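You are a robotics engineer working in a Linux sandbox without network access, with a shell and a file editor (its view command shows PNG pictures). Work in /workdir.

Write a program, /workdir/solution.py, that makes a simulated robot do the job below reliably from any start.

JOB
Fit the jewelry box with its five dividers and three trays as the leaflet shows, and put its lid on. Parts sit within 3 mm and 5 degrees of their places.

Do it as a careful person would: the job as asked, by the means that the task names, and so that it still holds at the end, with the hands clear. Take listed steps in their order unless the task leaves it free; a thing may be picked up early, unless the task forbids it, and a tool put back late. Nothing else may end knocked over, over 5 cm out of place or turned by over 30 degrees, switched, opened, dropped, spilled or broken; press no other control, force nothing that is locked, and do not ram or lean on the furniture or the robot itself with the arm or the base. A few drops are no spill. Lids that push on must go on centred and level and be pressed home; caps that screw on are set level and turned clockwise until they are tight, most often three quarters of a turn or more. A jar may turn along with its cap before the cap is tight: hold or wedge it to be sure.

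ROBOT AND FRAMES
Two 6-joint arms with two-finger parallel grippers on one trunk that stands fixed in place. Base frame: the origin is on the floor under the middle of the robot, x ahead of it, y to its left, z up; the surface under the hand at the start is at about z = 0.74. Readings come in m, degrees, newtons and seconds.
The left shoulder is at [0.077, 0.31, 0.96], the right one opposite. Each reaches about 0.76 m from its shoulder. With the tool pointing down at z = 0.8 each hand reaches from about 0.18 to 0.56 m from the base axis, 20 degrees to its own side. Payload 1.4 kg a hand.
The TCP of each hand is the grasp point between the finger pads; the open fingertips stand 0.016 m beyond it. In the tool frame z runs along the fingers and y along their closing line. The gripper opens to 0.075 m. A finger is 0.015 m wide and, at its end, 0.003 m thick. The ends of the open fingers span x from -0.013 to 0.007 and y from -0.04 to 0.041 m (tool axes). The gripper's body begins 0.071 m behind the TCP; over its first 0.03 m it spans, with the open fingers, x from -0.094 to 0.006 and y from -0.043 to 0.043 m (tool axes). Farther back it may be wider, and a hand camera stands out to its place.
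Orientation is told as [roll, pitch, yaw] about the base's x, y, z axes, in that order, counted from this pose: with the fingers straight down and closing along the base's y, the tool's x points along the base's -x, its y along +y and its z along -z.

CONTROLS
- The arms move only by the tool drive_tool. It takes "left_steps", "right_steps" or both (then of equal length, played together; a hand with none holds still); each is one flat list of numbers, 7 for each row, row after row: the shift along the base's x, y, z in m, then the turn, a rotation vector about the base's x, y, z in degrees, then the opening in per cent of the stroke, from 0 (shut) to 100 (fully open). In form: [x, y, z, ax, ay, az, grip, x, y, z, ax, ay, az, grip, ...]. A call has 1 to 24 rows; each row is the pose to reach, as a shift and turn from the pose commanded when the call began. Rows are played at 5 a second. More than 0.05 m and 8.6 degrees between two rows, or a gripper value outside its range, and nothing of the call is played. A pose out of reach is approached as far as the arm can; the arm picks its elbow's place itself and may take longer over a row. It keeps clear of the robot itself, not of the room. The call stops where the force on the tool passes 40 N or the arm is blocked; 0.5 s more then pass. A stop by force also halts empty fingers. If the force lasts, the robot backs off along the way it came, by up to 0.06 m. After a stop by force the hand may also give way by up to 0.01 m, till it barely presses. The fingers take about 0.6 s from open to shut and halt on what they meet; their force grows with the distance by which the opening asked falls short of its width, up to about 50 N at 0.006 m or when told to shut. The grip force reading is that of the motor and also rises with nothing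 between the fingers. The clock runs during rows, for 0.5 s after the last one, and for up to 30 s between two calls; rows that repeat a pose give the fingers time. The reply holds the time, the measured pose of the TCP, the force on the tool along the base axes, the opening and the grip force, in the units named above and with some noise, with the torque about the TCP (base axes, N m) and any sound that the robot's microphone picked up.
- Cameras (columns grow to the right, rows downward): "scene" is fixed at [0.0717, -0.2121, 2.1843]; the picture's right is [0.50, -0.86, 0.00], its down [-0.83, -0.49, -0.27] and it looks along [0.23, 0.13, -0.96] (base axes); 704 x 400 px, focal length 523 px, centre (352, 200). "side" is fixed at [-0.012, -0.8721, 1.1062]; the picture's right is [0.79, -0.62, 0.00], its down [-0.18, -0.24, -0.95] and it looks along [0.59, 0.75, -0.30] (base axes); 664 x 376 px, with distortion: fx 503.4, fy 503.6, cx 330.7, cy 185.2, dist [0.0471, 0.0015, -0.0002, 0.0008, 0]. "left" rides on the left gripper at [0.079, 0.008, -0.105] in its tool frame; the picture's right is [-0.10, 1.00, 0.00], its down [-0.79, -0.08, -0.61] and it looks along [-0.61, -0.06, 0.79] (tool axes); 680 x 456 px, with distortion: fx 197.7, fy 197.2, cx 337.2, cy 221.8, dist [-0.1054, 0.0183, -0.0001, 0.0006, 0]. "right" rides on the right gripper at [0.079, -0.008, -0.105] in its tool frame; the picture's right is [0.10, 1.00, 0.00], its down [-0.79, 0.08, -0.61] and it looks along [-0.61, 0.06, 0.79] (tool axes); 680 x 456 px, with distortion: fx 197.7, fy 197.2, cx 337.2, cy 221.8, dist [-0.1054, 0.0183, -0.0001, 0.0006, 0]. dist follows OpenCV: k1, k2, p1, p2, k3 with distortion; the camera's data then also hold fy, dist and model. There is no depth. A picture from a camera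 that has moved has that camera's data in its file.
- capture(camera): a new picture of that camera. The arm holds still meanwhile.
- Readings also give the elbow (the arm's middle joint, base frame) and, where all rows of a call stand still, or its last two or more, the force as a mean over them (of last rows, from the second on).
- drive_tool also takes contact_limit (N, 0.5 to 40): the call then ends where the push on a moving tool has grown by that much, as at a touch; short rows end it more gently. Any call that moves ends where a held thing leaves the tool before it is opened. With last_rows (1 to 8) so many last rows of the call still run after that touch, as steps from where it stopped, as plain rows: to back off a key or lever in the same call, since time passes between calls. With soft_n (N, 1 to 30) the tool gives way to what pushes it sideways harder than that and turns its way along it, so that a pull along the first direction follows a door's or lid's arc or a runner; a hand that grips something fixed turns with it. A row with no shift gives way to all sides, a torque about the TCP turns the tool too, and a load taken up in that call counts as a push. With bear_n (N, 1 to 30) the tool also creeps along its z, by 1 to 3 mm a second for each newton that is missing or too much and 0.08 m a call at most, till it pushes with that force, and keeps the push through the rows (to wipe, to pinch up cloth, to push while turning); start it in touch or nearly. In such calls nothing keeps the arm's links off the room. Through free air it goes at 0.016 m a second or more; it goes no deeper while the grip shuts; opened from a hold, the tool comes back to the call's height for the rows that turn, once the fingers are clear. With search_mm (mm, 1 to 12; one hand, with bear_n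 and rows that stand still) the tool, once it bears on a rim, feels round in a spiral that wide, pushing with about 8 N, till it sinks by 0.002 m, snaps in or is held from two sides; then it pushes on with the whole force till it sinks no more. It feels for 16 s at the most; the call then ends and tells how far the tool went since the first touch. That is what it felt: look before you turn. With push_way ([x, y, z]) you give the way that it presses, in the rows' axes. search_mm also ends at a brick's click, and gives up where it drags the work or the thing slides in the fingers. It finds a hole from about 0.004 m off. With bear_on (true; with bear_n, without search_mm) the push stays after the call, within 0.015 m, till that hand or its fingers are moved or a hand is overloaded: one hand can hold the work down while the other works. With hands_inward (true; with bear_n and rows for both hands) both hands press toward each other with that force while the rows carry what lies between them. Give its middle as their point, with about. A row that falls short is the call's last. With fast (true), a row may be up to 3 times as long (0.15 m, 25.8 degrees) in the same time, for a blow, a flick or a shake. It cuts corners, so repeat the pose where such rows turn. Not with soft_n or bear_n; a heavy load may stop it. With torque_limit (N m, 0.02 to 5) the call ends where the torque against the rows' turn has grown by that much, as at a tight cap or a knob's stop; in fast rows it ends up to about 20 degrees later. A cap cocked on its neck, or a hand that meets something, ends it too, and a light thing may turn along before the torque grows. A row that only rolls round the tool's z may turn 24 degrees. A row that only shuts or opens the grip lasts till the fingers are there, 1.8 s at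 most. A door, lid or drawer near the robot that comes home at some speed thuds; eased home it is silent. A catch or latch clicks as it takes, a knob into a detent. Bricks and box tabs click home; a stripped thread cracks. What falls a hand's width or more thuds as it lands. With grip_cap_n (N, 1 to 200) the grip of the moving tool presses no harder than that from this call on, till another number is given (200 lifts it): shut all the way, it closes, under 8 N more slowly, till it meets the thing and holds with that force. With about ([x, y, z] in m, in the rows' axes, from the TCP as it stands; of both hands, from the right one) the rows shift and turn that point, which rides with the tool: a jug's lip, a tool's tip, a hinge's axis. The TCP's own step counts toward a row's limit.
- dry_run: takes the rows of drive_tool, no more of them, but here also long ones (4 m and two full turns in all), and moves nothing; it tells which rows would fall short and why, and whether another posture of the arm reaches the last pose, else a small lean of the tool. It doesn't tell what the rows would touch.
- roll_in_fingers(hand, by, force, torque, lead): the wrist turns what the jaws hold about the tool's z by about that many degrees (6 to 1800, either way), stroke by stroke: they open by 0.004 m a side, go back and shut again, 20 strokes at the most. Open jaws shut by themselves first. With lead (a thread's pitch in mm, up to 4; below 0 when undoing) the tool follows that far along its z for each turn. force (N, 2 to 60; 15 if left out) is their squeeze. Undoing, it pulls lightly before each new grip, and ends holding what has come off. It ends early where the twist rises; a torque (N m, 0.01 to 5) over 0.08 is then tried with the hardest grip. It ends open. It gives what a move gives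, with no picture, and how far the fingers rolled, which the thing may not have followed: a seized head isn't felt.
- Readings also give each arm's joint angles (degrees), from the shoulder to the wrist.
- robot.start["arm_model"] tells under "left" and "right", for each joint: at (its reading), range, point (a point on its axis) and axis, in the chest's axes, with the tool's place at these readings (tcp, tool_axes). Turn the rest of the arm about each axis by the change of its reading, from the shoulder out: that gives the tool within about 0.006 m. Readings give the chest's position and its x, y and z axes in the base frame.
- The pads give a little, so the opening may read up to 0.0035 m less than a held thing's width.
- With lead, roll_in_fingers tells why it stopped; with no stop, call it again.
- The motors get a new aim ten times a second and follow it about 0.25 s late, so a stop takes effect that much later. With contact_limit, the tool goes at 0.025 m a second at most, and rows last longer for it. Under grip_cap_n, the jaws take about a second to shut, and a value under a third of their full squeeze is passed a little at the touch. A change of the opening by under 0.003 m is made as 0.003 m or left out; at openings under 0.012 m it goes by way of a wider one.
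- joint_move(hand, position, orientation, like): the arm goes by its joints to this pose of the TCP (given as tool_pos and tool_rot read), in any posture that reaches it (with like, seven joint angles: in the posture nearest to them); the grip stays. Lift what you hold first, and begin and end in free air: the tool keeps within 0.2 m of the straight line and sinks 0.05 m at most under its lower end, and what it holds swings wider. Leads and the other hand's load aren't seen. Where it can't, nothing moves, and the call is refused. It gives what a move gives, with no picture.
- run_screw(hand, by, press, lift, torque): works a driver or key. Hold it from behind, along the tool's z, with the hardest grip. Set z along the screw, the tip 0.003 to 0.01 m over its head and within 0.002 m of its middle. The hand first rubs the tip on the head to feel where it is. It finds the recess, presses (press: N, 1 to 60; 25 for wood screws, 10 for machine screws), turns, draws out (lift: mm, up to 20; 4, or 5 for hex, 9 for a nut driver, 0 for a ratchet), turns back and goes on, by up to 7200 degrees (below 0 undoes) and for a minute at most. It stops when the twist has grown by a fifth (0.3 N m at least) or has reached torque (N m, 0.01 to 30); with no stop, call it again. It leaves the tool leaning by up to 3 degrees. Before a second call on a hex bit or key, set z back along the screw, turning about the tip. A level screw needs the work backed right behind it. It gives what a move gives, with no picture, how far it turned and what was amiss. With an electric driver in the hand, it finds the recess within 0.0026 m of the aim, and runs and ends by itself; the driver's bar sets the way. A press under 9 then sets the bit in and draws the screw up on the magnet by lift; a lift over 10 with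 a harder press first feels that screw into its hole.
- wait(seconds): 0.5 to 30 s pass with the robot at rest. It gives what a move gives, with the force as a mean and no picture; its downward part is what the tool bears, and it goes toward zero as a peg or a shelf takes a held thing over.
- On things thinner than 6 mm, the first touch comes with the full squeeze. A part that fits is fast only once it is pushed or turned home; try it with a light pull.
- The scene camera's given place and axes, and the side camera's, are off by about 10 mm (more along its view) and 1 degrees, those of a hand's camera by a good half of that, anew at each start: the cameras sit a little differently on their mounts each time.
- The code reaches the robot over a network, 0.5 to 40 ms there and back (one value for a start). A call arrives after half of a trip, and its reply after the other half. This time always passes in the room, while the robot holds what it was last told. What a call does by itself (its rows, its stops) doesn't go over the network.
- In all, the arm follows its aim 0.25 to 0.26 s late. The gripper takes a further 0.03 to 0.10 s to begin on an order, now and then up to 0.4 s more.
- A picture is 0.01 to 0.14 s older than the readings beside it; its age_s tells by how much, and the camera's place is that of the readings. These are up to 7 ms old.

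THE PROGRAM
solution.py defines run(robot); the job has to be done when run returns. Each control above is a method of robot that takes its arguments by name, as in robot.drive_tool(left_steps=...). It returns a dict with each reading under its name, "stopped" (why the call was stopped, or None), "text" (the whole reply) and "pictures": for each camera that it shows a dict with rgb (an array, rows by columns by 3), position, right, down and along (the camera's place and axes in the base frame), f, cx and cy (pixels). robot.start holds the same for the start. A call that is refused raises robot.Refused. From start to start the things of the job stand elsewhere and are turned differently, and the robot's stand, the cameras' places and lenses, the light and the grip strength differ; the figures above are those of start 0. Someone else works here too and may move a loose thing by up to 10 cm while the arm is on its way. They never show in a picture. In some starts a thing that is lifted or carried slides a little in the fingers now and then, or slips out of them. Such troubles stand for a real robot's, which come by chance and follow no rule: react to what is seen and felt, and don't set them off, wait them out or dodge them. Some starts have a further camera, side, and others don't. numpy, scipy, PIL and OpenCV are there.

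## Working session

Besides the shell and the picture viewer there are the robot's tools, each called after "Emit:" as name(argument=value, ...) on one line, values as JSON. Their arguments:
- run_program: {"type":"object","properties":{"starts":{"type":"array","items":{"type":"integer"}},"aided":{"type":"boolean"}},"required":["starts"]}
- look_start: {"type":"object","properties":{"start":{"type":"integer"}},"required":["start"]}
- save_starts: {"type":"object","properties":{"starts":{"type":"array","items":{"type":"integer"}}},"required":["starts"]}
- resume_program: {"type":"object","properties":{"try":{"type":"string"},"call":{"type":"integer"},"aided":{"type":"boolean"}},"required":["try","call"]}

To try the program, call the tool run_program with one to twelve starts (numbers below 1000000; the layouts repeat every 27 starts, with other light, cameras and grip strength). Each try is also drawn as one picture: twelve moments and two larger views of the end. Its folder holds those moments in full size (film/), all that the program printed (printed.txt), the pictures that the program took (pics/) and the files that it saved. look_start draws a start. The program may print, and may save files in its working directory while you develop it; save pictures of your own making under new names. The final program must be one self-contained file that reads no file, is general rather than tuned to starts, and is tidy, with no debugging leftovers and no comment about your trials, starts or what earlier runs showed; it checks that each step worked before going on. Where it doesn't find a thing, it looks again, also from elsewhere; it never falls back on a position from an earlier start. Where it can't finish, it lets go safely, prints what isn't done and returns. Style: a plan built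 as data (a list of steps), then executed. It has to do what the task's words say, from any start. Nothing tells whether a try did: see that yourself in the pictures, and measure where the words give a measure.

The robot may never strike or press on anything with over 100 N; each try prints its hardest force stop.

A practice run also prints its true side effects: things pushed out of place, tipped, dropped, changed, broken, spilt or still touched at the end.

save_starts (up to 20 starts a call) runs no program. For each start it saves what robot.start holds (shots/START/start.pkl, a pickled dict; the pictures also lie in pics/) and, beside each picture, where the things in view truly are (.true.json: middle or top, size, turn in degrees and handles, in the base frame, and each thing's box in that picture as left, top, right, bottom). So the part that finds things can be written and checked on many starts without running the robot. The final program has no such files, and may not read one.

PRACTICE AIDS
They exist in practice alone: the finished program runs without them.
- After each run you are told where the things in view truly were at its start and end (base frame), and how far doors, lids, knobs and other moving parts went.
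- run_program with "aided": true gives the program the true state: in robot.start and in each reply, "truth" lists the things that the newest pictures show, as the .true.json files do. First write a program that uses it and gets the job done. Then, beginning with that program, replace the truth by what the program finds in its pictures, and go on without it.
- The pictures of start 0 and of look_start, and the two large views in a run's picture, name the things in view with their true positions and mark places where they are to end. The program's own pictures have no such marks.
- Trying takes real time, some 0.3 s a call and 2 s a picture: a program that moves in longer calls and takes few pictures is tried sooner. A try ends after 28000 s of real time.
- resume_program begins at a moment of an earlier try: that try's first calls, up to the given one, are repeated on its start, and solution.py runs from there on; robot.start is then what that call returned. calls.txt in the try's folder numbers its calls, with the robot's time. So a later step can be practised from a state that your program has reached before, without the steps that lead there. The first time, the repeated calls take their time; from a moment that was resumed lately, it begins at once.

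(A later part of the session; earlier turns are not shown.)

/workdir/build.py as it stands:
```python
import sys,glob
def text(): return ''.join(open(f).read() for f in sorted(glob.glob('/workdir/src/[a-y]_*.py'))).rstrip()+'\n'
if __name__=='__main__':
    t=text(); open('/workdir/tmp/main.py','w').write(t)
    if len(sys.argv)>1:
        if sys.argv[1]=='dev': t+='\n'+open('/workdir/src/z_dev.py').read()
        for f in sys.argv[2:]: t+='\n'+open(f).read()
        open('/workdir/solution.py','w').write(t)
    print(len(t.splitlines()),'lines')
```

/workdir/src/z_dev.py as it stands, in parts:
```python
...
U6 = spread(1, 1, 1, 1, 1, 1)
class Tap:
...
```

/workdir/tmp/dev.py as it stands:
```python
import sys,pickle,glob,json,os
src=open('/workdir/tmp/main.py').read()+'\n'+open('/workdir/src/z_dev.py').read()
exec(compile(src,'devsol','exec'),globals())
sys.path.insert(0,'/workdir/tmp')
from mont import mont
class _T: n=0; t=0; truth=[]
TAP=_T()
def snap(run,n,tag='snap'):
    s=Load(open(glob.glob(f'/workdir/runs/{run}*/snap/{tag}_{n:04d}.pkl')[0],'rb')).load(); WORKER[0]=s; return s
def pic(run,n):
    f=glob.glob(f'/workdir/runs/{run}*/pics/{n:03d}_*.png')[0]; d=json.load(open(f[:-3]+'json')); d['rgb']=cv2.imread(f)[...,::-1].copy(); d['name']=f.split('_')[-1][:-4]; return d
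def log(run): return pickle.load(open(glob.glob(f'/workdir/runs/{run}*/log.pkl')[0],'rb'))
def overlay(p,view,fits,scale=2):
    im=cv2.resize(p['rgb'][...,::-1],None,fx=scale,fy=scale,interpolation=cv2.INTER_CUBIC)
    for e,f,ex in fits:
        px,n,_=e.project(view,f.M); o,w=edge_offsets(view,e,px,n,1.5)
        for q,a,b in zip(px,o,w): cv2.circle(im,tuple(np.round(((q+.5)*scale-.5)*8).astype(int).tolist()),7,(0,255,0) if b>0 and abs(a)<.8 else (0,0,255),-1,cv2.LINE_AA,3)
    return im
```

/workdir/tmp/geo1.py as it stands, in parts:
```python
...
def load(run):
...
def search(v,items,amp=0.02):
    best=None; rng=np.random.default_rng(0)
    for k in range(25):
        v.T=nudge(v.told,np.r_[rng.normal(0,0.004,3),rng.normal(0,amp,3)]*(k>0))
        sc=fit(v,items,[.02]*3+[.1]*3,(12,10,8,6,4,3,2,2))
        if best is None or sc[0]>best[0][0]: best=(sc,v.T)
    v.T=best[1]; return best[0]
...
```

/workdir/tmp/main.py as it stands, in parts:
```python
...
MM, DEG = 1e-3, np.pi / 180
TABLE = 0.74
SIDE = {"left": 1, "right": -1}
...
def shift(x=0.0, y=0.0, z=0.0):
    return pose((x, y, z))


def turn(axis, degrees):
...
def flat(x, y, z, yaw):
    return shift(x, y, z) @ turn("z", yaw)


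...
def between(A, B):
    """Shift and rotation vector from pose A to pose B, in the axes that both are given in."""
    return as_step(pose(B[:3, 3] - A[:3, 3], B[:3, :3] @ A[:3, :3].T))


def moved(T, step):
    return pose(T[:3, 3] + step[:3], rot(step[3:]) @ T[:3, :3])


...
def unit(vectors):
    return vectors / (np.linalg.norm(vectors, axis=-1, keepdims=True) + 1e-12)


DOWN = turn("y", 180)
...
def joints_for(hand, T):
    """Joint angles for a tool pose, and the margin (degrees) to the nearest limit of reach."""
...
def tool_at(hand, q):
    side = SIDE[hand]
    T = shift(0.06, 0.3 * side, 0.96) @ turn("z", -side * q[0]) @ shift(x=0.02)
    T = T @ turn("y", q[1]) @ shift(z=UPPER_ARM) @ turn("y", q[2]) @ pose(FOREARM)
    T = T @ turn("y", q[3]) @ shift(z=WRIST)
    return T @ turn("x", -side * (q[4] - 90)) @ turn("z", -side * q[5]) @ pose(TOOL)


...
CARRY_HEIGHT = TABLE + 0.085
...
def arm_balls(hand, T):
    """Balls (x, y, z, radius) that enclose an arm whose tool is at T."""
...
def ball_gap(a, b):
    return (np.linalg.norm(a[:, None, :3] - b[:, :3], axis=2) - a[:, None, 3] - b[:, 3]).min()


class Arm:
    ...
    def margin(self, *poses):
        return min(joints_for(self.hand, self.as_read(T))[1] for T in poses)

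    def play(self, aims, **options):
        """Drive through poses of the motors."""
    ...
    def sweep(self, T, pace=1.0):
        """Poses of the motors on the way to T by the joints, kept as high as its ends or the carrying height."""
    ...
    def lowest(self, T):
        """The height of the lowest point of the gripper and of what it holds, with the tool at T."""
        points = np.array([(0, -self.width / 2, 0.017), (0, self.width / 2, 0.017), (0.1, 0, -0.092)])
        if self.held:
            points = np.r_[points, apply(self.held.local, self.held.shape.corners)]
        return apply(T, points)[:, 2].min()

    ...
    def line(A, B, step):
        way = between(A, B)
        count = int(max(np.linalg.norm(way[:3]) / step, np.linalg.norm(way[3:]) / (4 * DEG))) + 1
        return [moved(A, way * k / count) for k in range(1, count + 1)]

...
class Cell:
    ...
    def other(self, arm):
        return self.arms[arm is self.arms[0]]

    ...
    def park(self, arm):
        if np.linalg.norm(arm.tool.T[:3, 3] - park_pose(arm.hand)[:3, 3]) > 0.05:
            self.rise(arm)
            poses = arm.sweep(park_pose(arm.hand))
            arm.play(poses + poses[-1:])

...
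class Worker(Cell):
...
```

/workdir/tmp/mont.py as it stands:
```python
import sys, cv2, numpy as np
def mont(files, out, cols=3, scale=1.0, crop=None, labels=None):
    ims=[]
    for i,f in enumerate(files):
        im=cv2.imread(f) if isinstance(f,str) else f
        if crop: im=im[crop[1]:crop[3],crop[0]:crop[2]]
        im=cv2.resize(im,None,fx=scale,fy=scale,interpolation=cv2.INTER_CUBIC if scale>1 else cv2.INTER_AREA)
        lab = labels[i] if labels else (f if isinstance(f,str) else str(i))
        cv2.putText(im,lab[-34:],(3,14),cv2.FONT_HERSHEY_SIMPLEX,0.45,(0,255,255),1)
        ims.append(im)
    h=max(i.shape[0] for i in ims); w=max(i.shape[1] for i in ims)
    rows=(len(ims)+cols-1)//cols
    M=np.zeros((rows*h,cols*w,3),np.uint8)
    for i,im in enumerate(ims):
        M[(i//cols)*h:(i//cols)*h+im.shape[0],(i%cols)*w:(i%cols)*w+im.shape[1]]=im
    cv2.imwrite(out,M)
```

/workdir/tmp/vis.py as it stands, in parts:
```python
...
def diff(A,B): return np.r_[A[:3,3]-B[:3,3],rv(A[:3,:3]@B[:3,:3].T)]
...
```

```bash
cd /workdir; cat > tmp/x_servo.py <<'EOF'
def run(robot):
    global TAP
    TAP = Tap(robot); w = Worker(TAP); out = []
    rng = np.random.default_rng(0)
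    for a, T0_ in ((w.arms[0], flat(0.42, 0.03, 0.85, -90) @ DOWN), (w.arms[1], flat(0.42, -0.03, 0.86, 0) @ turn('y', -15) @ DOWN)):
        h = a.hand
        if a.margin(T0_) < 2: T0_ = T0_ @ turn('z', 180)
        w.park(w.other(a))
        p = a.sweep(T0_); a.play(p + p[-1:])
        ang = lambda: np.delete(np.array(TAP.last[h + '_joint angles']), 2)
        def rec(tag, T): out.append((h, tag, a.aim.copy(), a.read.copy(), ang(), T.copy()))
        def jac(q): return np.array([between(tool_at(h, q), tool_at(h, q + 0.01 * e)) / 0.01 for e in np.eye(6)]).T
        for trial in range(12):
            T = moved(T0_, rng.normal(0, 1, 6) * [2, 2, 0, .4, .4, .6] * U6)
            v = trial % 4
            a.play(a.line(a.aim, shift(z=0.03) @ T, 0.01) + a.line(shift(z=0.03) @ T, shift(z=0.018) @ T, 0.003))
            for k in range(12):
                size = (1.5, 1.5, 1.5, 0.7)[v]
                e = between(a.read, T) * [1, 1, 0, 0, 0, 1]
                B = shift(z=-size * MM) @ a.aim
                if v == 0: B = moved(B, e * [.3, .3, 0, 0, 0, .8])
                else:
                    dq = np.zeros(6); dq[[0, 3, 5]] = np.linalg.solve(jac(ang())[[0, 1, 5]][:, [0, 3, 5]], e[[0, 1, 5]])
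                    B = tool_at(h, joints_for(h, B)[0] + dq * [0.6, 0, 0, 0.5, 0, 0.8])
                a.play(a.line(a.aim, B, 1) if v != 2 else [moved(a.aim, between(a.aim, B) * t) for t in (.25, .5, .75, 1)])
                rec(('cart', 'j4', 'j4slow', 'j4small')[v], T)
    pickle.dump(out, open('servo.pkl', 'wb')); print('ok')
EOF
python build.py dev tmp/x_servo.py
cat > tmp/t_servo3.py <<'EOF'
from dev import *
import collections
np.set_printoptions(precision=2)
for f in sys.argv[1:]:
  O=pickle.load(open(f,'rb')); D=collections.defaultdict(list)
  for h,tag,a,rd,J,T in O:
    r=unit(np.r_[T[:2,3]-[0.06,0.3*SIDE[h]],0]); t=np.array([-r[1],r[0],0]); B=np.array([r,t,[0,0,1]])
    e=between(T,rd)/U6; D[h,tag].append(np.r_[B@e[:3],B@e[3:]])
  for k in sorted(D):
    v=np.array(D[k]).reshape(-1,12,6); print(k,'rms',np.sqrt((v[:,4:]**2).mean((0,1)))[[0,1,3,4,5]],'dz sd %.2f'%np.diff(v[:,:,2]).std(),'radial',v[0,:,0].round(1))
EOF
```

```text
1548 lines
```

Emit:
run_program(starts=[11], aided=true)

```text
start 11: the program ran to its end; ended at 334 s after 319 calls; force stops 0; side effects: none; picture: runs/011_start11/film.png
truly, at the start (base frame, m): jewelry box middle [0.498, 0.061, 0.771], turned -88.0 degrees; long divider middle [0.561, 0.401, 0.763], turned -87.0 degrees; long divider middle [0.609, 0.403, 0.763], turned -87.0 degrees; short divider middle [0.418, 0.395, 0.763], turned -87.0 degrees; short divider middle [0.466, 0.397, 0.763], turned -87.0 degrees; short divider middle [0.513, 0.399, 0.763], turned -87.0 degrees; red-lined tray middle [0.38, -0.322, 0.758], turned 36.0 degrees; green-lined tray middle [0.291, -0.048, 0.749], turned 23.0 degrees; blue-lined tray middle [0.454, -0.219, 0.758], turned -91.0 degrees; jewelry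 box lid middle [0.616, -0.303, 0.766], turned 92.0 degrees; tray board middle [0.536, -0.22, 0.744], turned -91.0 degrees; divider board middle [0.537, 0.4, 0.749], turned -87.0 degrees
truly, at the end (base frame, m): jewelry box middle [0.498, 0.061, 0.771], turned -88.0 degrees; long divider middle [0.561, 0.401, 0.763], turned -87.0 degrees; long divider middle [0.609, 0.403, 0.763], turned -87.0 degrees; short divider middle [0.418, 0.395, 0.763], turned -87.0 degrees; short divider middle [0.466, 0.397, 0.763], turned -87.0 degrees; short divider middle [0.513, 0.399, 0.763], turned -87.0 degrees; red-lined tray middle [0.38, -0.322, 0.758], turned 36.0 degrees; green-lined tray middle [0.291, -0.048, 0.749], turned 23.0 degrees; blue-lined tray middle [0.454, -0.219, 0.758], turned -91.0 degrees; jewelry box lid middle [0.616, -0.303, 0.766], turned 92.0 degrees; tray board middle [0.536, -0.22, 0.744], turned -91.0 degrees; divider board middle [0.537, 0.4, 0.749], turned -87.0 degrees; jewelry box leaflet middle [0.82, 0.08, 0.873], turned -90.0 degrees
ok
```

```bash
cd /workdir; python tmp/t_servo3.py runs/011_start11/servo.pkl
```

```text
('left', 'cart') rms [0.48 0.48 0.2  0.31 0.16] dz sd 0.84 radial [-2.9 -0.8 -0.3  0.5  0.8  0.1 -0.5  0.4 -0.3  0.6  0.5  0.4]
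('left', 'j4') rms [0.57 0.33 0.17 0.14 0.21] dz sd 0.92 radial [-1.3 -1.1  0.3  0.7 -0.  -0.5  0.2  0.9  1.2  0.3 -0.8 -0.2]
('left', 'j4slow') rms [0.59 0.28 0.2  0.16 0.14] dz sd 0.87 radial [-0.6 -0.6 -0.2 -0.2  0.2 -0.3  0.6  0.8 -0.7  0.5  0.6 -0.4]
('left', 'j4small') rms [0.64 0.3  0.25 0.17 0.11] dz sd 0.65 radial [-0.6 -0.3 -0.   0.1 -1.4 -0.9  1.  -0.3  0.   1.7  0.2 -0.5]
('right', 'cart') rms [0.51 0.53 0.24 0.24 0.15] dz sd 0.84 radial [-2.  -1.4 -0.1 -0.2  0.1  0.3 -0.7 -0.  -0.3  0.2  0.5  0. ]
('right', 'j4') rms [0.49 0.5  0.24 0.21 0.11] dz sd 0.73 radial [-2.1 -0.6 -0.4  0.3  1.   0.5  0.3  0.4 -0.7 -0.4  0.2 -0.1]
('right', 'j4slow') rms [0.57 0.43 0.22 0.25 0.2 ] dz sd 1.04 radial [-1.4 -0.1  0.9 -0.5 -0.7 -0.8  0.   0.3 -0.1  0.3  0.3 -0.1]
('right', 'j4small') rms [0.63 0.47 0.26 0.24 0.17] dz sd 0.79 radial [-1.7 -0.9 -0.5 -0.7  0.4  0.5  0.9 -0.4 -0.2  0.3  0.3  0.3]
```

```bash
cd /workdir; cat > tmp/x_meet.py <<'EOF'
import re
def run(robot):
    global TAP
    TAP = Tap(robot); w = Worker(TAP); out = []
    rng = np.random.default_rng(1)
    L, R = w.arms
    for a, T in ((L, flat(0.42, 0.03, 0.82, -90) @ DOWN), (L, flat(0.40, -0.02, 0.82, 0) @ DOWN), (L, flat(0.40, 0.03, 0.84, 90) @ DOWN), (R, flat(0.42, 0.03, 0.83, 90) @ turn('y', -15) @ DOWN), (R, flat(0.40, 0.06, 0.83, 0) @ turn('y', -15) @ DOWN), (R, flat(0.40, 0.0, 0.83, -90) @ turn('y', -15) @ DOWN)):
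        b = w.other(a); side = SIDE[b.hand]
        if a.margin(T) < 1: print('skip', a.hand); continue
        w.park(b); p = a.sweep(T); a.play(p + p[-1:])
        for k in range(40):
            bearing, skew, pitch = rng.uniform(50, 180), rng.uniform(-45, 45), rng.choice([0, 25])
            def at(d):
                eye = flat(*T[:2, 3], TABLE + 0.2, side * bearing) @ shift(x=d)
                P = eye @ turn('z', 180 + skew) @ turn('y', -pitch) @ DOWN @ shift(-0.079, 0, 0.105)
                return shift(z=max(0, CARRY_HEIGHT - b.lowest(P))) @ P
            ds = [d for d in np.arange(0.34, 0.10, -0.011) if b.margin(at(d)) > 3]
            if len(ds) < 6: continue
            rows = [[*between(b.aim, at(d)) / np.repeat([1, DEG], 3), 100] for d in ds]
            try: r = TAP.dry_run(**{b.hand + '_steps': [float(v) for v in np.ravel(rows)]})
            except robot.Refused as e: print('ref', e); continue
            out.append((a.hand, a.read.copy(), [at(d) for d in ds], r['text']))
    pickle.dump(out, open('meet.pkl', 'wb')); print(len(out)); print(out[0][3][:700]); print(out[5][3][:700])
EOF
python build.py dev tmp/x_meet.py
```

```text
1544 lines
```

Emit:
run_program(starts=[11], aided=true)

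```text
start 11: the program ran to its end; ended at 39 s after 154 calls; force stops 0; side effects: none; picture: runs/012_start11/film.png
truly, at the start (base frame, m): jewelry box middle [0.498, 0.061, 0.771], turned -88.0 degrees; long divider middle [0.561, 0.401, 0.763], turned -87.0 degrees; long divider middle [0.609, 0.403, 0.763], turned -87.0 degrees; short divider middle [0.418, 0.395, 0.763], turned -87.0 degrees; short divider middle [0.466, 0.397, 0.763], turned -87.0 degrees; short divider middle [0.513, 0.399, 0.763], turned -87.0 degrees; red-lined tray middle [0.38, -0.322, 0.758], turned 36.0 degrees; green-lined tray middle [0.291, -0.048, 0.749], turned 23.0 degrees; blue-lined tray middle [0.454, -0.219, 0.758], turned -91.0 degrees; jewelry box lid middle [0.616, -0.303, 0.766], turned 92.0 degrees; tray board middle [0.536, -0.22, 0.744], turned -91.0 degrees; divider board middle [0.537, 0.4, 0.749], turned -87.0 degrees
truly, at the end (base frame, m): jewelry box middle [0.498, 0.061, 0.771], turned -88.0 degrees; long divider middle [0.561, 0.401, 0.763], turned -87.0 degrees; long divider middle [0.609, 0.403, 0.763], turned -87.0 degrees; short divider middle [0.418, 0.395, 0.763], turned -87.0 degrees; short divider middle [0.466, 0.397, 0.763], turned -87.0 degrees; short divider middle [0.513, 0.399, 0.763], turned -87.0 degrees; red-lined tray middle [0.38, -0.322, 0.758], turned 36.0 degrees; green-lined tray middle [0.291, -0.048, 0.749], turned 23.0 degrees; blue-lined tray middle [0.454, -0.219, 0.758], turned -91.0 degrees; jewelry box lid middle [0.616, -0.303, 0.766], turned 92.0 degrees; tray board middle [0.536, -0.22, 0.744], turned -91.0 degrees; divider board middle [0.537, 0.4, 0.749], turned -87.0 degrees; jewelry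 box leaflet middle [0.82, 0.08, 0.873], turned -90.0 degrees
skip left
skip right
144
right hand would fall short: row 12, 13, 14, 15, 16, 17, 18, 19, 20, 21, 22 (row 12: the arm would meet the other arm; short by 0.007 m and 0.0 degrees; no clear posture reaches the last pose from here; it does with the tool turned by [7.0, -29.0, 0.0] degrees about the base axes)
right hand would fall short: row 1, 2, 3, 4, 5, 7, 8, 9, 10, 11, 12, 13, 14, 15, 16, 17, 18, 19, 20, 21, 22 (row 1: the arm would meet the robot's body; short by 0.216 m and 17.0 degrees; no clear posture reaches the last pose from here)
```

```bash
cd /workdir; cat > tmp/t_meet.py <<'EOF'
from dev import *
import re,collections
O=pickle.load(open('runs/012_start11/meet.pkl','rb')); res=[]; ok=[]
for h,A,Ps,text in O:
    b='left' if h=='right' else 'right'
    m=re.search(r'short: row ([\d, ]+) \(row (\d+): ([^;]+);',text)
    g=[ball_gap(arm_balls(h,A),arm_balls(b,P)) for P in Ps]
    if not m: ok.append(min(g)); continue
    k=int(m.group(2))-1
    why=m.group(3)
    if 'other arm' in why and k>0:
        a,c=arm_balls(h,A),arm_balls(b,Ps[k]); D=np.linalg.norm(a[:,None,:3]-c[:,:3],axis=2)-a[:,None,3]-c[:,3]
        res.append((round(g[k]*1000),h,tuple(int(x) for x in np.unravel_index(D.argmin(),D.shape))))
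    else: print(why,k,b,(Ps[k][:3,3]*1000).round(),joints_for(b,Ps[k])[0].round(),'gap %.0f'%(g[k]*1000),[int(x) for x in m.group(1).split(',')][:8])
print(sorted(res)); print(np.sort(np.array(ok)*1000).round())
EOF
python tmp/t_meet.py
```

```text
the arm would meet the robot's body 0 right [160. -24. 842.] [ 62.  15. 120.  45.  90.  72.] gap 59 [1, 2, 3, 4, 5, 10, 11, 12]
the arm would meet the robot's body 0 right [226. -83. 878.] [ 55.  -7. 136.  27.  98.  17.] gap 82 [1, 2, 3, 4, 5, 6, 7, 8]
the arm would meet the robot's body 0 right [ 196. -114.  842.] [ 47.   7. 130.  43.  90.  37.] gap 70 [1, 2, 3, 4, 5, 7, 8, 9]
the arm would meet the robot's body 0 right [ 210. -135.  842.] [ 42.   7. 131.  43.  90.  29.] gap 68 [1, 2, 7, 8, 9, 10, 11, 12]
the arm would meet the robot's body 0 right [137.  70. 842.] [75. 37. 87. 56. 90. 31.] gap 6 [1, 2, 3, 4, 5, 6, 7, 8]
the arm would meet the robot's body 0 right [234. -95. 878.] [ 51.  -9. 138.  27.  95.  10.] gap 79 [1, 2, 3, 4, 5, 6, 7, 8]
the arm would meet the robot's body 0 right [213. -62. 878.] [ 60.  -5. 134.  27.  98.  19.] gap 90 [1, 2, 3, 4, 5, 6, 7, 8]
the arm would meet the robot's body 0 right [186. -93. 878.] [ 66.  -1. 128.  55. 115.  97.] gap 116 [1, 2, 3, 4, 5, 6, 7, 8]
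the arm would meet the robot's body 0 right [ 202. -140.  842.] [ 53.   5. 132.  42.  90. -25.] gap 95 [1, 2, 13, 14, 15, 16, 17, 18]
the arm would meet the other arm 0 right [398. -69. 878.] [  30.   38.   77.   74.   66. -111.] gap -50 [1, 2, 3, 4, 5, 6, 7, 8]
the arm would meet the robot's body 0 right [209. -87. 878.] [ 53. -11. 139.  27.  84. -12.] gap 101 [1, 11, 12, 13, 14, 15, 16, 17]
the arm would meet the robot's body 0 right [ 193. -120.  842.] [ 45.   5. 133.  42.  90.  47.] gap 81 [1, 2, 3, 4, 5, 6, 7, 8]
the arm would meet the robot's body 0 right [206. -37. 878.] [ 66.   3. 126.  36. 109.  49.] gap 85 [1, 2, 3, 4, 5, 6, 7, 8]
the arm would meet the robot's body 0 right [192. -65. 878.] [ 60.  -9. 138.  27.  87.  -6.] gap 108 [1, 2, 3, 4, 5, 6, 7, 8]
the arm would meet the robot's body 0 right [158.  -9. 878.] [ 72.  -0. 130.  26.  92.   4.] gap 107 [1, 2, 3, 4, 5, 6, 7, 8]
the arm would meet the other arm 0 right [482. -88. 842.] [  32.   46.   72.   62.   90. -111.] gap -74 [1, 2, 3, 4, 5, 6, 7, 8]
the arm would meet the robot's body 0 right [169.  -3. 878.] [ 71.   2. 127.  26.  96.  13.] gap 96 [1, 2, 3, 4, 5, 6, 7, 8]
the arm would meet the robot's body 0 right [133. -53. 842.] [ 64.   6. 132.  42.  90.  86.] gap 55 [1, 2, 3, 4, 5, 6, 7, 8]
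the arm would meet the robot's body 0 right [ 160. -135.  842.] [ 57.   2. 136.  42.  90.   8.] gap 54 [1, 2, 3, 4, 5, 6, 7, 8]
the arm would meet the robot's body 0 right [169. -91. 878.] [ 63. -17. 144.  29.  93.   7.] gap 69 [1, 2, 3, 4, 5, 6, 7, 8]
the arm would meet the robot's body 0 right [ 170. -146.  842.] [ 52.   1. 137.  42.  90.  12.] gap 51 [1, 2, 3, 4, 5, 6, 7, 8]
the arm would meet the robot's body 0 right [ 229. -165.  878.] [ 38. -23. 147.  31.  89.  -2.] gap 74 [1, 2, 3, 4, 5, 6, 7, 8]
the arm would meet the robot's body 0 right [ 214. -160.  878.] [ 47. -22. 146.  36. 105.  35.] gap 80 [1, 2, 3, 4, 5, 6, 7, 8]
the arm would meet the robot's body 0 right [177. -56. 878.] [ 71.   0. 127.  45. 114.  74.] gap 50 [1, 2, 3, 4, 5, 6, 7, 8]
the arm would meet the robot's body 0 right [ 157. -155.  842.] [ 44.  -8. 145.  43.  90.  58.] gap 92 [1, 2, 3, 4, 5, 6, 7, 8]
the arm would meet the robot's body 0 right [ 235. -200.  878.] [ 34. -25. 148.  34. 101.  25.] gap 105 [1, 2, 3, 4, 5, 6, 7, 8]
the arm would meet the robot's body 0 right [ 225. -161.  878.] [ 40. -23. 147.  31.  89.  -2.] gap 72 [1, 2, 3, 4, 5, 6, 7, 8]
the arm would meet the robot's body 0 right [ 220. -160.  878.] [ 45. -22. 147.  33. 101.  24.] gap 76 [1, 2, 3, 4, 5, 6, 7, 8]
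the arm would meet the robot's body 0 right [137. -63. 842.] [ 62.   5. 132.  42.  90.  78.] gap 51 [1, 2, 3, 4, 5, 6, 7, 8]
the arm would meet the robot's body 0 right [ 217. -150.  878.] [ 46. -22. 146.  31.  98.  17.] gap 69 [1, 2, 3, 4, 5, 6, 7, 8]
the arm would meet the robot's body 0 right [ 135. -134.  842.] [ 52. -11. 147.  43.  90.  83.] gap 105 [1, 2, 3, 4, 5, 6, 7, 8]
the arm would meet the robot's body 0 right [149. -96. 842.] [ 61.   6. 131.  43.  90.  31.] gap 43 [1, 2, 3, 4, 5, 6, 7, 8]
the arm would meet the robot's body 0 right [ 156. -117.  842.] [ 58.   4. 134.  42.  90.  21.] gap 47 [1, 2, 3, 4, 5, 6, 7, 8]
the arm would meet the robot's body 0 right [ 186. -211.  842.] [ 25. -10. 147.  43.  90.  37.] gap 125 [1, 2, 3, 4, 5, 6, 7, 8]
the arm would meet the robot's body 0 left [212. 190. 842.] [ 34.   1. 137.  42.  90.   8.] gap 73 [1, 2, 3, 4, 5, 6, 9, 10]
the arm would meet the robot's body 0 left [171. 130. 842.] [ 56.   4. 134.  42.  90.   5.] gap 94 [1, 2, 3, 4, 5, 6, 7, 8]
the arm would meet the robot's body 0 left [227. 145. 878.] [ 45. -19. 145.  30.  98.  17.] gap 83 [1, 2, 3, 4, 5, 6, 7, 8]
the arm would meet the robot's body 0 left [191. 167. 842.] [ 48.   0. 138.  42.  90.  -9.] gap 88 [1, 2, 11, 12, 13, 14, 15, 16]
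the arm would meet the robot's body 0 left [146. 109. 842.] [ 54.  -5. 143.  42.  90.  89.] gap 121 [1, 2, 3, 4, 5, 6, 7, 8]
the arm would meet the robot's body 0 left [229. 159. 878.] [ 44. -19. 145.  33. 103.  30.] gap 88 [1, 2, 3, 4, 5, 6, 7, 8]
the arm would meet the robot's body 0 left [156. -13. 878.] [ 75.   5. 124.  28. 100.  22.] gap 99 [1, 2, 3, 4, 5, 6, 7, 8]
the arm would meet the robot's body 0 left [211. 191. 842.] [ 33.   0. 138.  42.  90.  13.] gap 75 [1, 2, 3, 4, 5, 6, 10, 11]
the arm would meet the robot's body 0 left [202. 216. 842.] [ 42.  -9. 146.  43.  90. -51.] gap 121 [1, 2, 15, 16, 17, 18, 19, 20]
the arm would meet the robot's body 0 left [188. 178. 842.] [ 49.  -3. 141.  42.  90. -23.] gap 103 [1, 2, 3, 13, 14, 15, 16, 17]
the arm would meet the other arm 0 left [515.  91. 842.] [ 29.  67.  32.  81.  90. -69.] gap -32 [1, 2, 3, 4, 5, 6, 7]
the arm would meet the robot's body 0 left [211. 126. 878.] [ 49. -19. 145.  29.  91.   2.] gap 92 [1, 2, 3, 4, 5, 6, 7, 8]
the arm would meet the robot's body 0 left [166.  94. 842.] [ 57.   8. 129.  43.  90.  33.] gap 81 [1, 2, 3, 4, 5, 6, 7, 8]
the arm would meet the robot's body 0 left [191. 175. 842.] [ 35.  -3. 141.  42.  90.  36.] gap 90 [1, 2, 3, 4, 5, 6, 7, 8]
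the arm would meet the robot's body 0 left [159.  69. 842.] [ 58.   8. 130.  43.  90.  66.] gap 83 [1, 2, 3, 4, 5, 6, 7, 8]
the arm would meet the robot's body 0 left [191.  30. 878.] [ 68.   2. 127.  34. 108.  45.] gap 92 [1, 2, 3, 4, 5, 6, 7, 8]
the arm would meet the robot's body 0 left [121. 113. 842.] [ 70.   2. 136.  42.  90.   9.] gap 53 [1, 2, 3, 4, 5, 6, 7, 8]
the arm would meet the robot's body 0 left [141. 110. 842.] [ 56.  -1. 139.  42.  90.  63.] gap 22 [1, 2, 3, 4, 5, 6, 7, 8]
the arm would meet the robot's body 0 left [203. 190. 878.] [ 44. -29. 150.  41. 107.  41.] gap 70 [1, 2, 3, 4, 5, 6, 7, 8]
the arm would meet the robot's body 0 left [171. 211. 842.] [ 29. -12. 149.  44.  90.  34.] gap 78 [1, 2, 3, 4, 5, 6, 7, 8]
the arm would meet the robot's body 0 left [121. 116. 842.] [ 70.   2. 136.  42.  90.   8.] gap 54 [1, 2, 3, 4, 5, 6, 7, 8]
the arm would meet the robot's body 0 left [203. 228. 878.] [ 35. -34. 152.  45. 109.  46.] gap 103 [1, 2, 3, 4, 5, 6, 7, 8]
the arm would meet the robot's body 0 left [175. 219. 842.] [ 44. -12. 148.  44.  90. -30.] gap 58 [1, 2, 3, 4, 5, 6, 7, 8]
the arm would meet the robot's body 0 left [254. 259. 878.] [ 12. -28. 150.  33.  91.   2.] gap 114 [1, 2, 3, 4, 5, 6, 7, 8]
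the arm would meet the robot's body 0 left [161.  18. 878.] [ 74.   1. 128.  33. 107.  42.] gap 49 [1, 2, 3, 4, 5, 6, 7, 8]
the arm would meet the other arm 0 left [342. 138. 878.] [  25.   19.  105.   64.   66. -110.] gap -10 [1, 2, 3, 4, 5, 6]
the arm would meet the robot's body 0 left [138.  56. 842.] [ 64.  10. 126.  43.  90.  54.] gap 12 [1, 2, 3, 4, 5, 6, 7, 8]
[(-70, 'left', (11, 8)), (-56, 'left', (11, 12)), (-51, 'left', (11, 8)), (-50, 'left', (11, 8)), (-44, 'right', (8, 8)), (-42, 'right', (8, 8)), (-40, 'right', (8, 8)), (-37, 'right', (8, 8)), (-36, 'right', (8, 8)), (-34, 'right', (8, 8)), (-34, 'right', (8, 8)), (-30, 'left', (7, 8)), (-30, 'right', (8, 8)), (-29, 'right', (8, 8)), (-28, 'left', (10, 8)), (-24, 'right', (8, 8)), (-23, 'right', (8, 8)), (-21, 'right', (7, 8)), (-21, 'right', (7, 8)), (-20, 'left', (11, 8)), (-19, 'right', (8, 8)), (-19, 'right', (8, 8)), (-18, 'left', (7, 8)), (-18, 'left', (8, 8)), (-18, 'right', (8, 8)), (-17, 'left', (7, 8)), (-17, 'right', (11, 8)), (-16, 'right', (7, 8)), (-15, 'left', (7, 8)), (-15, 'left', (8, 8)), (-14, 'left', (7, 8)), (-14, 'right', (8, 8)), (-13, 'left', (8, 8)), (-13, 'right', (7, 8)), (-13, 'right', (8, 8)), (-13, 'right', (8, 8)), (-11, 'left', (8, 8)), (-11, 'left', (8, 8)), (-11, 'right', (8, 8)), (-10, 'right', (8, 8)), (-9, 'left', (7, 8)), (-9, 'left', (8, 8)), (-9, 'left', (8, 8)), (-9, 'left', (8, 8)), (-9, 'right', (7, 8)), (-8, 'left', (8, 8)), (-8, 'right', (8, 8)), (-7, 'right', (8, 8)), (-6, 'left', (7, 8)), (-6, 'left', (8, 8)), (-6, 'left', (9, 8)), (-5, 'left', (7, 8)), (-5, 'left', (7, 8)), (-4, 'right', (8, 8)), (-4, 'right', (8, 8)), (-4, 'right', (9, 8)), (-4, 'right', (11, 8)), (-3, 'left', (7, 8)), (-3, 'right', (9, 8)), (-2, 'left', (7, 8)), (-2, 'left', (7, 8)), (-1, 'left',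 (7, 8)), (-1, 'right', (8, 8)), (1, 'left', (9, 8)), (2, 'left', (8, 8)), (3, 'right', (8, 8)), (4, 'right', (9, 8)), (5, 'left', (8, 8)), (7, 'left', (8, 8)), (8, 'left', (8, 8)), (9, 'left', (8, 8)), (9, 'right', (7, 8)), (9, 'right', (8, 8)), (10, 'right', (8, 8)), (12, 'right', (8, 8)), (13, 'right', (8, 8)), (14, 'right', (8, 8)), (21, 'right', (8, 8)), (29, 'left', (8, 8)), (31, 'left', (8, 8)), (32, 'left', (7, 8)), (38, 'left', (8, 8)), (46, 'left', (8, 8))]
[]
```

View /workdir/runs/012_start11/film.png

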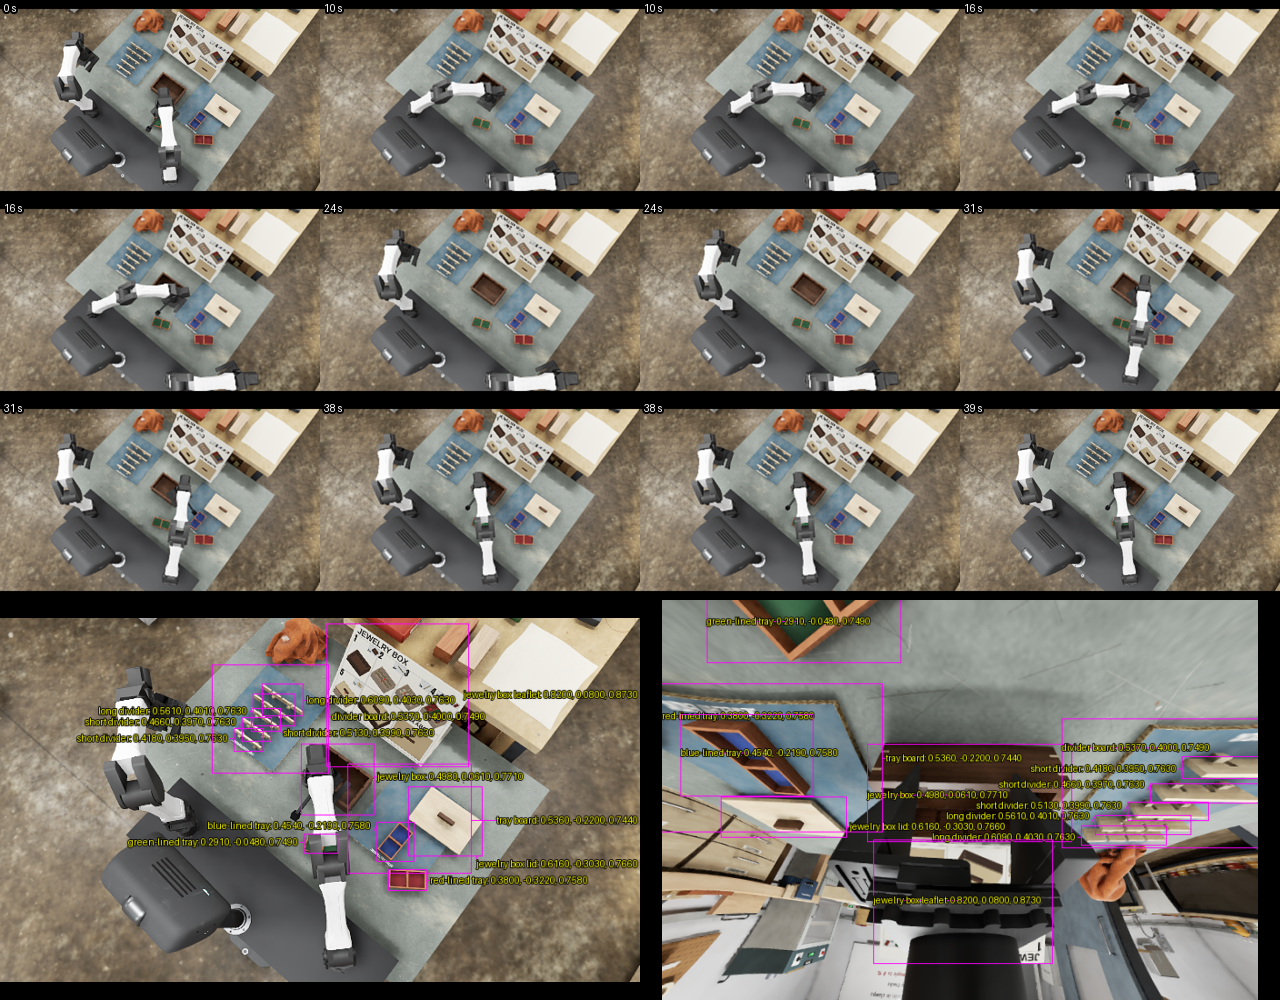

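```bash
cd /workdir; cat > tmp/x_meet.py <<'EOF'
import re
def run(robot):
    global TAP
    TAP = Tap(robot); w = Worker(TAP); out = []
    rng = np.random.default_rng(1)
    L, R = w.arms
    w.park(L); w.park(R)
    p = R.sweep(flat(0.42, -0.15, 0.9, 0) @ DOWN); R.play(p + p[-1:])
    while len(out) < 700:
        P = flat(rng.uniform(.15, .36), rng.uniform(-.55, .15), rng.uniform(.765, .98), rng.uniform(-180, 180)) @ turn('y', -rng.uniform(0, 35)) @ DOWN
        q, m = joints_for('right', P)
        if m < 3: continue
        q0 = joints_for('right', R.aim)[0]
        rows = [[*between(R.aim, tool_at('right', q0 + (q - q0) * t)) / np.repeat([1, DEG], 3), 100] for t in (.25, .5, .75, 1)]
        try: r = TAP.dry_run(right_steps=[float(v) for v in np.ravel(rows)])
        except robot.Refused as e: print('ref', e); continue
        out.append((P, r['text']))
    pickle.dump(out, open('meet.pkl', 'wb')); print(len(out)); print({k: v for k, v in r.items()}); print(set(o[1][:40] for o in out))
EOF
python build.py dev tmp/x_meet.py
```

```text
1539 lines
```

Emit:
run_program(starts=[11], aided=true)

```text
start 11: the program ran to its end; ended at 23 s after 702 calls; force stops 0; side effects: none; picture: runs/013_start11/film.png
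truly, at the start (base frame, m): jewelry box middle [0.498, 0.061, 0.771], turned -88.0 degrees; long divider middle [0.561, 0.401, 0.763], turned -87.0 degrees; long divider middle [0.609, 0.403, 0.763], turned -87.0 degrees; short divider middle [0.418, 0.395, 0.763], turned -87.0 degrees; short divider middle [0.466, 0.397, 0.763], turned -87.0 degrees; short divider middle [0.513, 0.399, 0.763], turned -87.0 degrees; red-lined tray middle [0.38, -0.322, 0.758], turned 36.0 degrees; green-lined tray middle [0.291, -0.048, 0.749], turned 23.0 degrees; blue-lined tray middle [0.454, -0.219, 0.758], turned -91.0 degrees; jewelry box lid middle [0.616, -0.303, 0.766], turned 92.0 degrees; tray board middle [0.536, -0.22, 0.744], turned -91.0 degrees; divider board middle [0.537, 0.4, 0.749], turned -87.0 degrees
truly, at the end (base frame, m): jewelry box middle [0.498, 0.061, 0.771], turned -88.0 degrees; long divider middle [0.561, 0.401, 0.763], turned -87.0 degrees; long divider middle [0.609, 0.403, 0.763], turned -87.0 degrees; short divider middle [0.418, 0.395, 0.763], turned -87.0 degrees; short divider middle [0.466, 0.397, 0.763], turned -87.0 degrees; short divider middle [0.513, 0.399, 0.763], turned -87.0 degrees; red-lined tray middle [0.38, -0.322, 0.758], turned 36.0 degrees; green-lined tray middle [0.291, -0.048, 0.749], turned 23.0 degrees; blue-lined tray middle [0.454, -0.219, 0.758], turned -91.0 degrees; jewelry box lid middle [0.616, -0.303, 0.766], turned 92.0 degrees; tray board middle [0.536, -0.22, 0.744], turned -91.0 degrees; divider board middle [0.537, 0.4, 0.749], turned -87.0 degrees
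700
{'stopped': None, 'text': 'every row is in reach', 'every row is in reach': '', 'truth': [{'name': 'jewelry box', 'centre': [0.498, 0.061, 0.771], 'size': [0.2, 0.14, 0.062], 'yaw': -88.0, 'tilt': 0, 'foot_top_z': [0.74, 0.802]}, {'name': 'long divider', 'centre': [0.561, 0.401, 0.763], 'size': [0.183, 0.006, 0.028], 'yaw': -87.0, 'tilt': 0, 'foot_top_z': [0.749, 0.777]}, {'name': 'long divider', 'centre': [0.609, 0.403, 0.763], 'size': [0.183, 0.006, 0.028], 'yaw': -87.0, 'tilt': 0, 'foot_top_z': [0.749, 0.777]}, {'name': 'short divider', 'centre': [0.418, 0.395, 0.763], 'size': [0.123, 0.006, 0.028], 'yaw': -87.0, 'tilt': 0, 'foot_top_z': [0.749, 0.777]}, {'name': 'short divider', 'centre': [0.466, 0.397, 0.763], 'size': [0.123, 0.006, 0.028], 'yaw': -87.0, 'tilt': 0, 'foot_top_z': [0.749, 0.777]}, {'name': 'short divider', 'centre': [0.513, 0.399, 0.763], 'size': [0.123, 0.006, 0.028], 'yaw': -87.0, 'tilt': 0, 'foot_top_z': [0.749, 0.777]}, {'name': 'red-lined tray', 'centre': [0.38, -0.322, 0.758], 'size': [0.058, 0.116, 0.018], 'yaw': 36.0, 'tilt': 0, 'foot_top_z': [0.749, 0.767]}, {'name': 'green-lined tray', 'centre': [0.291, -0.048, 0.749], 'size': [0.058, 0.116, 0.018], 'yaw': 23.0, 'tilt': 0, 'foot_top_z': [0.74, 0.758]}, {'name': 'blue-lined tray', 'centre': [0.454, -0.219, 0.758], 'size': [0.058, 0.116, 0.018], 'yaw': -91.0, 'tilt': 0, 'foot_top_z': [0.749, 0.767]}, {'name': 'jewelry box lid', 'centre': [0.616, -0.303, 0.766], 'size': [0.2, 0.14, 0.034], 'yaw': 92.0, 'tilt': 0, 'foot_top_z': [0.749, 0.783]}, {'name': 'tray board', 'centre': [0.536, -0.22, 0.744], 'size': [0.28, 0.32, 0.009], 'yaw': -91.0, 'tilt': 0, 'foot_top_z': [0.74, 0.749]}, {'name': 'divider board', 'centre': [0.537, 0.4, 0.749], 'size': [0.28, 0.32, 0.019], 'yaw': -87.0, 'tilt': 0,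 'foot_top_z': [0.74, 0.759]}], 'pictures': {}}
{'every row is in reach', 'right hand would fall short: row 4 (row '}
```

```bash
cd /workdir; cat > tmp/t_body.py <<'EOF'
from dev import *
import re,collections
O=pickle.load(open('runs/013_start11/meet.pkl','rb'))
why=[(re.search(r'row 4: ([^;]+);',t) or [0,'ok'])[1] for P,t in O]; print(collections.Counter(why))
bad=np.array([w!='ok' for w in why])
B=np.array([arm_balls('right',P) for P,t in O]); Q=np.array([joints_for('right',P)[0] for P,t in O])
for k in np.flatnonzero(bad)[np.argsort(-B[bad][:,8,0])][:25]: print((O[k][0][:3,3]*1000).round(),Q[k].round(),'ball8',(B[k,8,:3]*1000).round(),'cam',(B[k,11,:3]*1000).round(),'wrist',(B[k,6,:3]*1000).round())
# ball x for ok
print('ok, least x'); 
for k in np.flatnonzero(~bad)[np.argsort((B[~bad][:,6:,0]-B[~bad][:,6:,3]).min(1))][:14]: print((O[k][0][:3,3]*1000).round(),Q[k].round(),'ball8',(B[k,8,:3]*1000).round(),'cam',(B[k,11,:3]*1000).round(),'wrist',(B[k,6,:3]*1000).round())
d1=(np.hypot(B[:,6:,0]-0.06,B[:,6:,1]+0.3)-B[:,6:,3]).min(1); d2=(B[:,6:,0]-B[:,6:,3]).min(1)
for name,v in (('J3',Q[:,2]),('axis',d1*1000),('x',d2*1000)):
    e=np.percentile(v,np.arange(0,101,10)); print(name,[(int(a),round(float(bad[(v>=a)&(v<=b)].mean()),2)) for a,b in zip(e,e[1:])])
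EOF
python tmp/t_body.py
```

```text
Counter({'ok': 599, "the arm would meet the robot's body": 101})
[ 291. -396.  776.] [-24.   7. 153.  -4.  85. -12.] ball8 [ 302. -398.  874.] cam [ 173. -372.  844.] wrist [ 254. -388.  967.]
[ 294. -261.  794.] [  7.  -4. 160.  -6.  83. -12.] ball8 [ 293. -261.  892.] cam [ 175. -306.  848.] wrist [ 239. -282.  980.]
[ 291. -284.  800.] [ -1.  -6. 159.  -0.  78. -21.] ball8 [ 292. -284.  899.] cam [ 175. -335.  856.] wrist [ 239. -307.  987.]
[275.  58. 784.] [ 62.  37. 101.  29. 109.  56.] ball8 [288.  59. 882.] cam [156.  51. 855.] wrist [241.  56. 976.]
[ 267. -277.  781.] [  2.  -4. 162.  -2.  78. -25.] ball8 [ 274. -273.  880.] cam [ 161. -338.  846.] wrist [ 229. -299.  971.]
[ 259. -340.  866.] [-10. -21. 148.  32.  94.  10.] ball8 [ 273. -346.  963.] cam [ 150. -298.  940.] wrist [ 232. -330. 1059.]
[ 260. -173.  796.] [ 43.   8. 143.  26. 119.  84.] ball8 [ 262. -175.  894.] cam [167. -88. 855.] wrist [ 221. -137.  984.]
[261.  93. 801.] [ 70.  46.  83.  52. 123.  90.] ball8 [256.  95. 900.] cam [138. 138. 850.] wrist [197. 116. 984.]
[ 259. -417.  782.] [-38.  -1. 163. -10.  72. -30.] ball8 [ 255. -417.  880.] cam [ 130. -409.  831.] wrist [ 193. -413.  965.]
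[250. -53. 767.] [ 56.  19. 140.  -3. 105.  29.] ball8 [254. -51. 866.] cam [ 136. -104.  828.] wrist [205. -73. 956.]
[ 232. -145.  783.] [ 45.   7. 148.  15. 107.  58.] ball8 [ 251. -150.  880.] cam [ 121. -116.  861.] wrist [ 211. -140.  977.]
[ 238. -313.  781.] [ -8.  -4. 159.  15.  74. -57.] ball8 [ 250. -298.  878.] cam [ 166. -402.  861.] wrist [ 225. -329.  975.]
[257. -73. 771.] [ 48.  24. 126.  30.  74. -92.] ball8 [239. -57. 867.] cam [ 342. -144.  856.] wrist [266. -80. 966.]
[ 190. -293.  768.] [ -3.   2. 159.  17.  91.  20.] ball8 [ 234. -311.  855.] cam [ 112. -261.  878.] wrist [ 226. -307.  960.]
[238. -86. 779.] [ 60.  12. 146.   3. 117.  54.] ball8 [234. -86. 877.] cam [109. -89. 828.] wrist [172. -88. 962.]
[ 205. -183.  788.] [ 31.   1. 152.  26.  96.  80.] ball8 [ 231. -214.  878.] cam [ 144. -112.  890.] wrist [ 220. -200.  982.]
[ 215. -165.  820.] [ 45.   3. 140.  33.  88. -24.] ball8 [ 231. -124.  909.] cam [ 182. -249.  925.] wrist [ 226. -138. 1013.]
[ 204. -450.  820.] [-42.  -2. 145.  37.  80. -89.] ball8 [ 228. -425.  912.] cam [ 135. -523.  915.] wrist [ 211. -443. 1015.]
[ 184. -271.  862.] [ 19. -19. 148.  50.  90. -18.] ball8 [ 222. -242.  948.] cam [ 116. -321.  972.] wrist [ 216. -247. 1053.]
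[221.  70. 819.] [ 67.  23. 118.  10.  91.   1.] ball8 [222.  72. 918.] cam [168. -45. 877.] wrist [ 198.   21. 1006.]
[ 207. -425.  816.] [-41.  -7. 151.  23.  94.  19.] ball8 [ 221. -450.  910.] cam [ 153. -333.  905.] wrist [ 206. -423. 1011.]
[ 196. -325.  881.] [-12. -31. 148.  51.  95.  24.] ball8 [ 221. -342.  975.] cam [ 111. -264.  973.] wrist [ 198. -326. 1076.]
[181.  11. 813.] [ 66.  24. 114.  39.  98.  74.] ball8 [217.   6. 904.] cam [ 85.  26. 911.] wrist [ 196.    9. 1007.]
[ 173. -184.  800.] [ 40.  -1. 151.  28.  91.  25.] ball8 [ 217. -173.  887.] cam [  89. -207.  908.] wrist [ 207. -175.  992.]
[ 178. -372.  818.] [-30. -21. 160.  32.  83. -35.] ball8 [ 209. -369.  911.] cam [  75. -384.  910.] wrist [ 181. -372. 1013.]
ok, least x
[ 165. -123.  977.] [ 71. -25. 126.  64. 117.  59.] ball8 [ 164. -124. 1075.] cam [  38. -142. 1030.] wrist [ 105. -132. 1162.]
[ 152. -407.  894.] [-66. -28. 145.  65.  61. -94.] ball8 [ 155. -405.  992.] cam [  41. -465.  952.] wrist [ 105. -431. 1081.]
[161. -52. 957.] [ 76.   1. 109.  74. 118.  99.] ball8 [ 164.  -54. 1055.] cam [  44.   -7. 1017.] wrist [ 113.  -34. 1145.]
[ 173. -545.  809.] [-74.   9. 138.  25.  61. -73.] ball8 [ 175. -545.  908.] cam [  47. -547.  866.] wrist [ 117. -546.  996.]
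[164.  19. 954.] [ 79.  17.  91.  78. 117. 102.] ball8 [ 167.   18. 1053.] cam [  48.   67. 1014.] wrist [ 117.   38. 1142.]
[ 169. -183.  928.] [ 58. -32. 139.  63. 114.  67.] ball8 [ 177. -184. 1026.] cam [  49. -159.  993.] wrist [ 127. -175. 1118.]
[ 182. -148.  962.] [ 64. -35. 136.  55. 115.  42.] ball8 [ 175. -150. 1060.] cam [  56. -185. 1007.] wrist [ 113. -168. 1143.]
[ 153. -395.  959.] [-39. -30. 130.  74.  85. -42.] ball8 [ 192. -392. 1050.] cam [  58. -401. 1060.] wrist [ 173. -393. 1153.]
[ 166. -271.  924.] [ 16. -43. 143.  67.  99.  32.] ball8 [ 190. -279. 1020.] cam [  62. -239. 1010.] wrist [ 157. -268. 1119.]
[184. -63. 907.] [ 71.  -0. 122.  56. 118.  85.] ball8 [ 189.  -64. 1005.] cam [ 63. -31. 968.] wrist [ 136.  -50. 1095.]
[ 178. -435.  952.] [-52. -28. 131.  62.  77. -41.] ball8 [ 196. -438. 1049.] cam [  64. -416. 1029.] wrist [ 155. -431. 1145.]
[174.  35. 873.] [ 72.  20. 105.  50. 105.  69.] ball8 [199.  36. 969.] cam [ 64.  32. 959.] wrist [ 164.   35. 1068.]
[150. 116. 962.] [ 82.  15.  95.  41. 107.  28.] ball8 [ 147.  111. 1060.] cam [  66.   16. 1009.] wrist [ 105.   63. 1144.]
[163.  89. 952.] [72. 30. 72. 78. 98. 87.] ball8 [ 199.   80. 1043.] cam [  69.  115. 1051.] wrist [ 179.   85. 1146.]
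J3 [(44, 0.09), (84, 0.07), (99, 0.03), (109, 0.03), (116, 0.07), (123, 0.06), (128, 0.03), (133, 0.09), (139, 0.33), (148, 0.66)]
axis [(-28, 0.51), (76, 0.2), (111, 0.07), (140, 0.17), (162, 0.09), (190, 0.04), (213, 0.11), (242, 0.06), (280, 0.06), (327, 0.13)]
x [(6, 0.43), (67, 0.31), (93, 0.2), (111, 0.34), (131, 0.14), (153, 0.0), (176, 0.01), (197, 0.0), (222, 0.0), (247, 0.0)]
```

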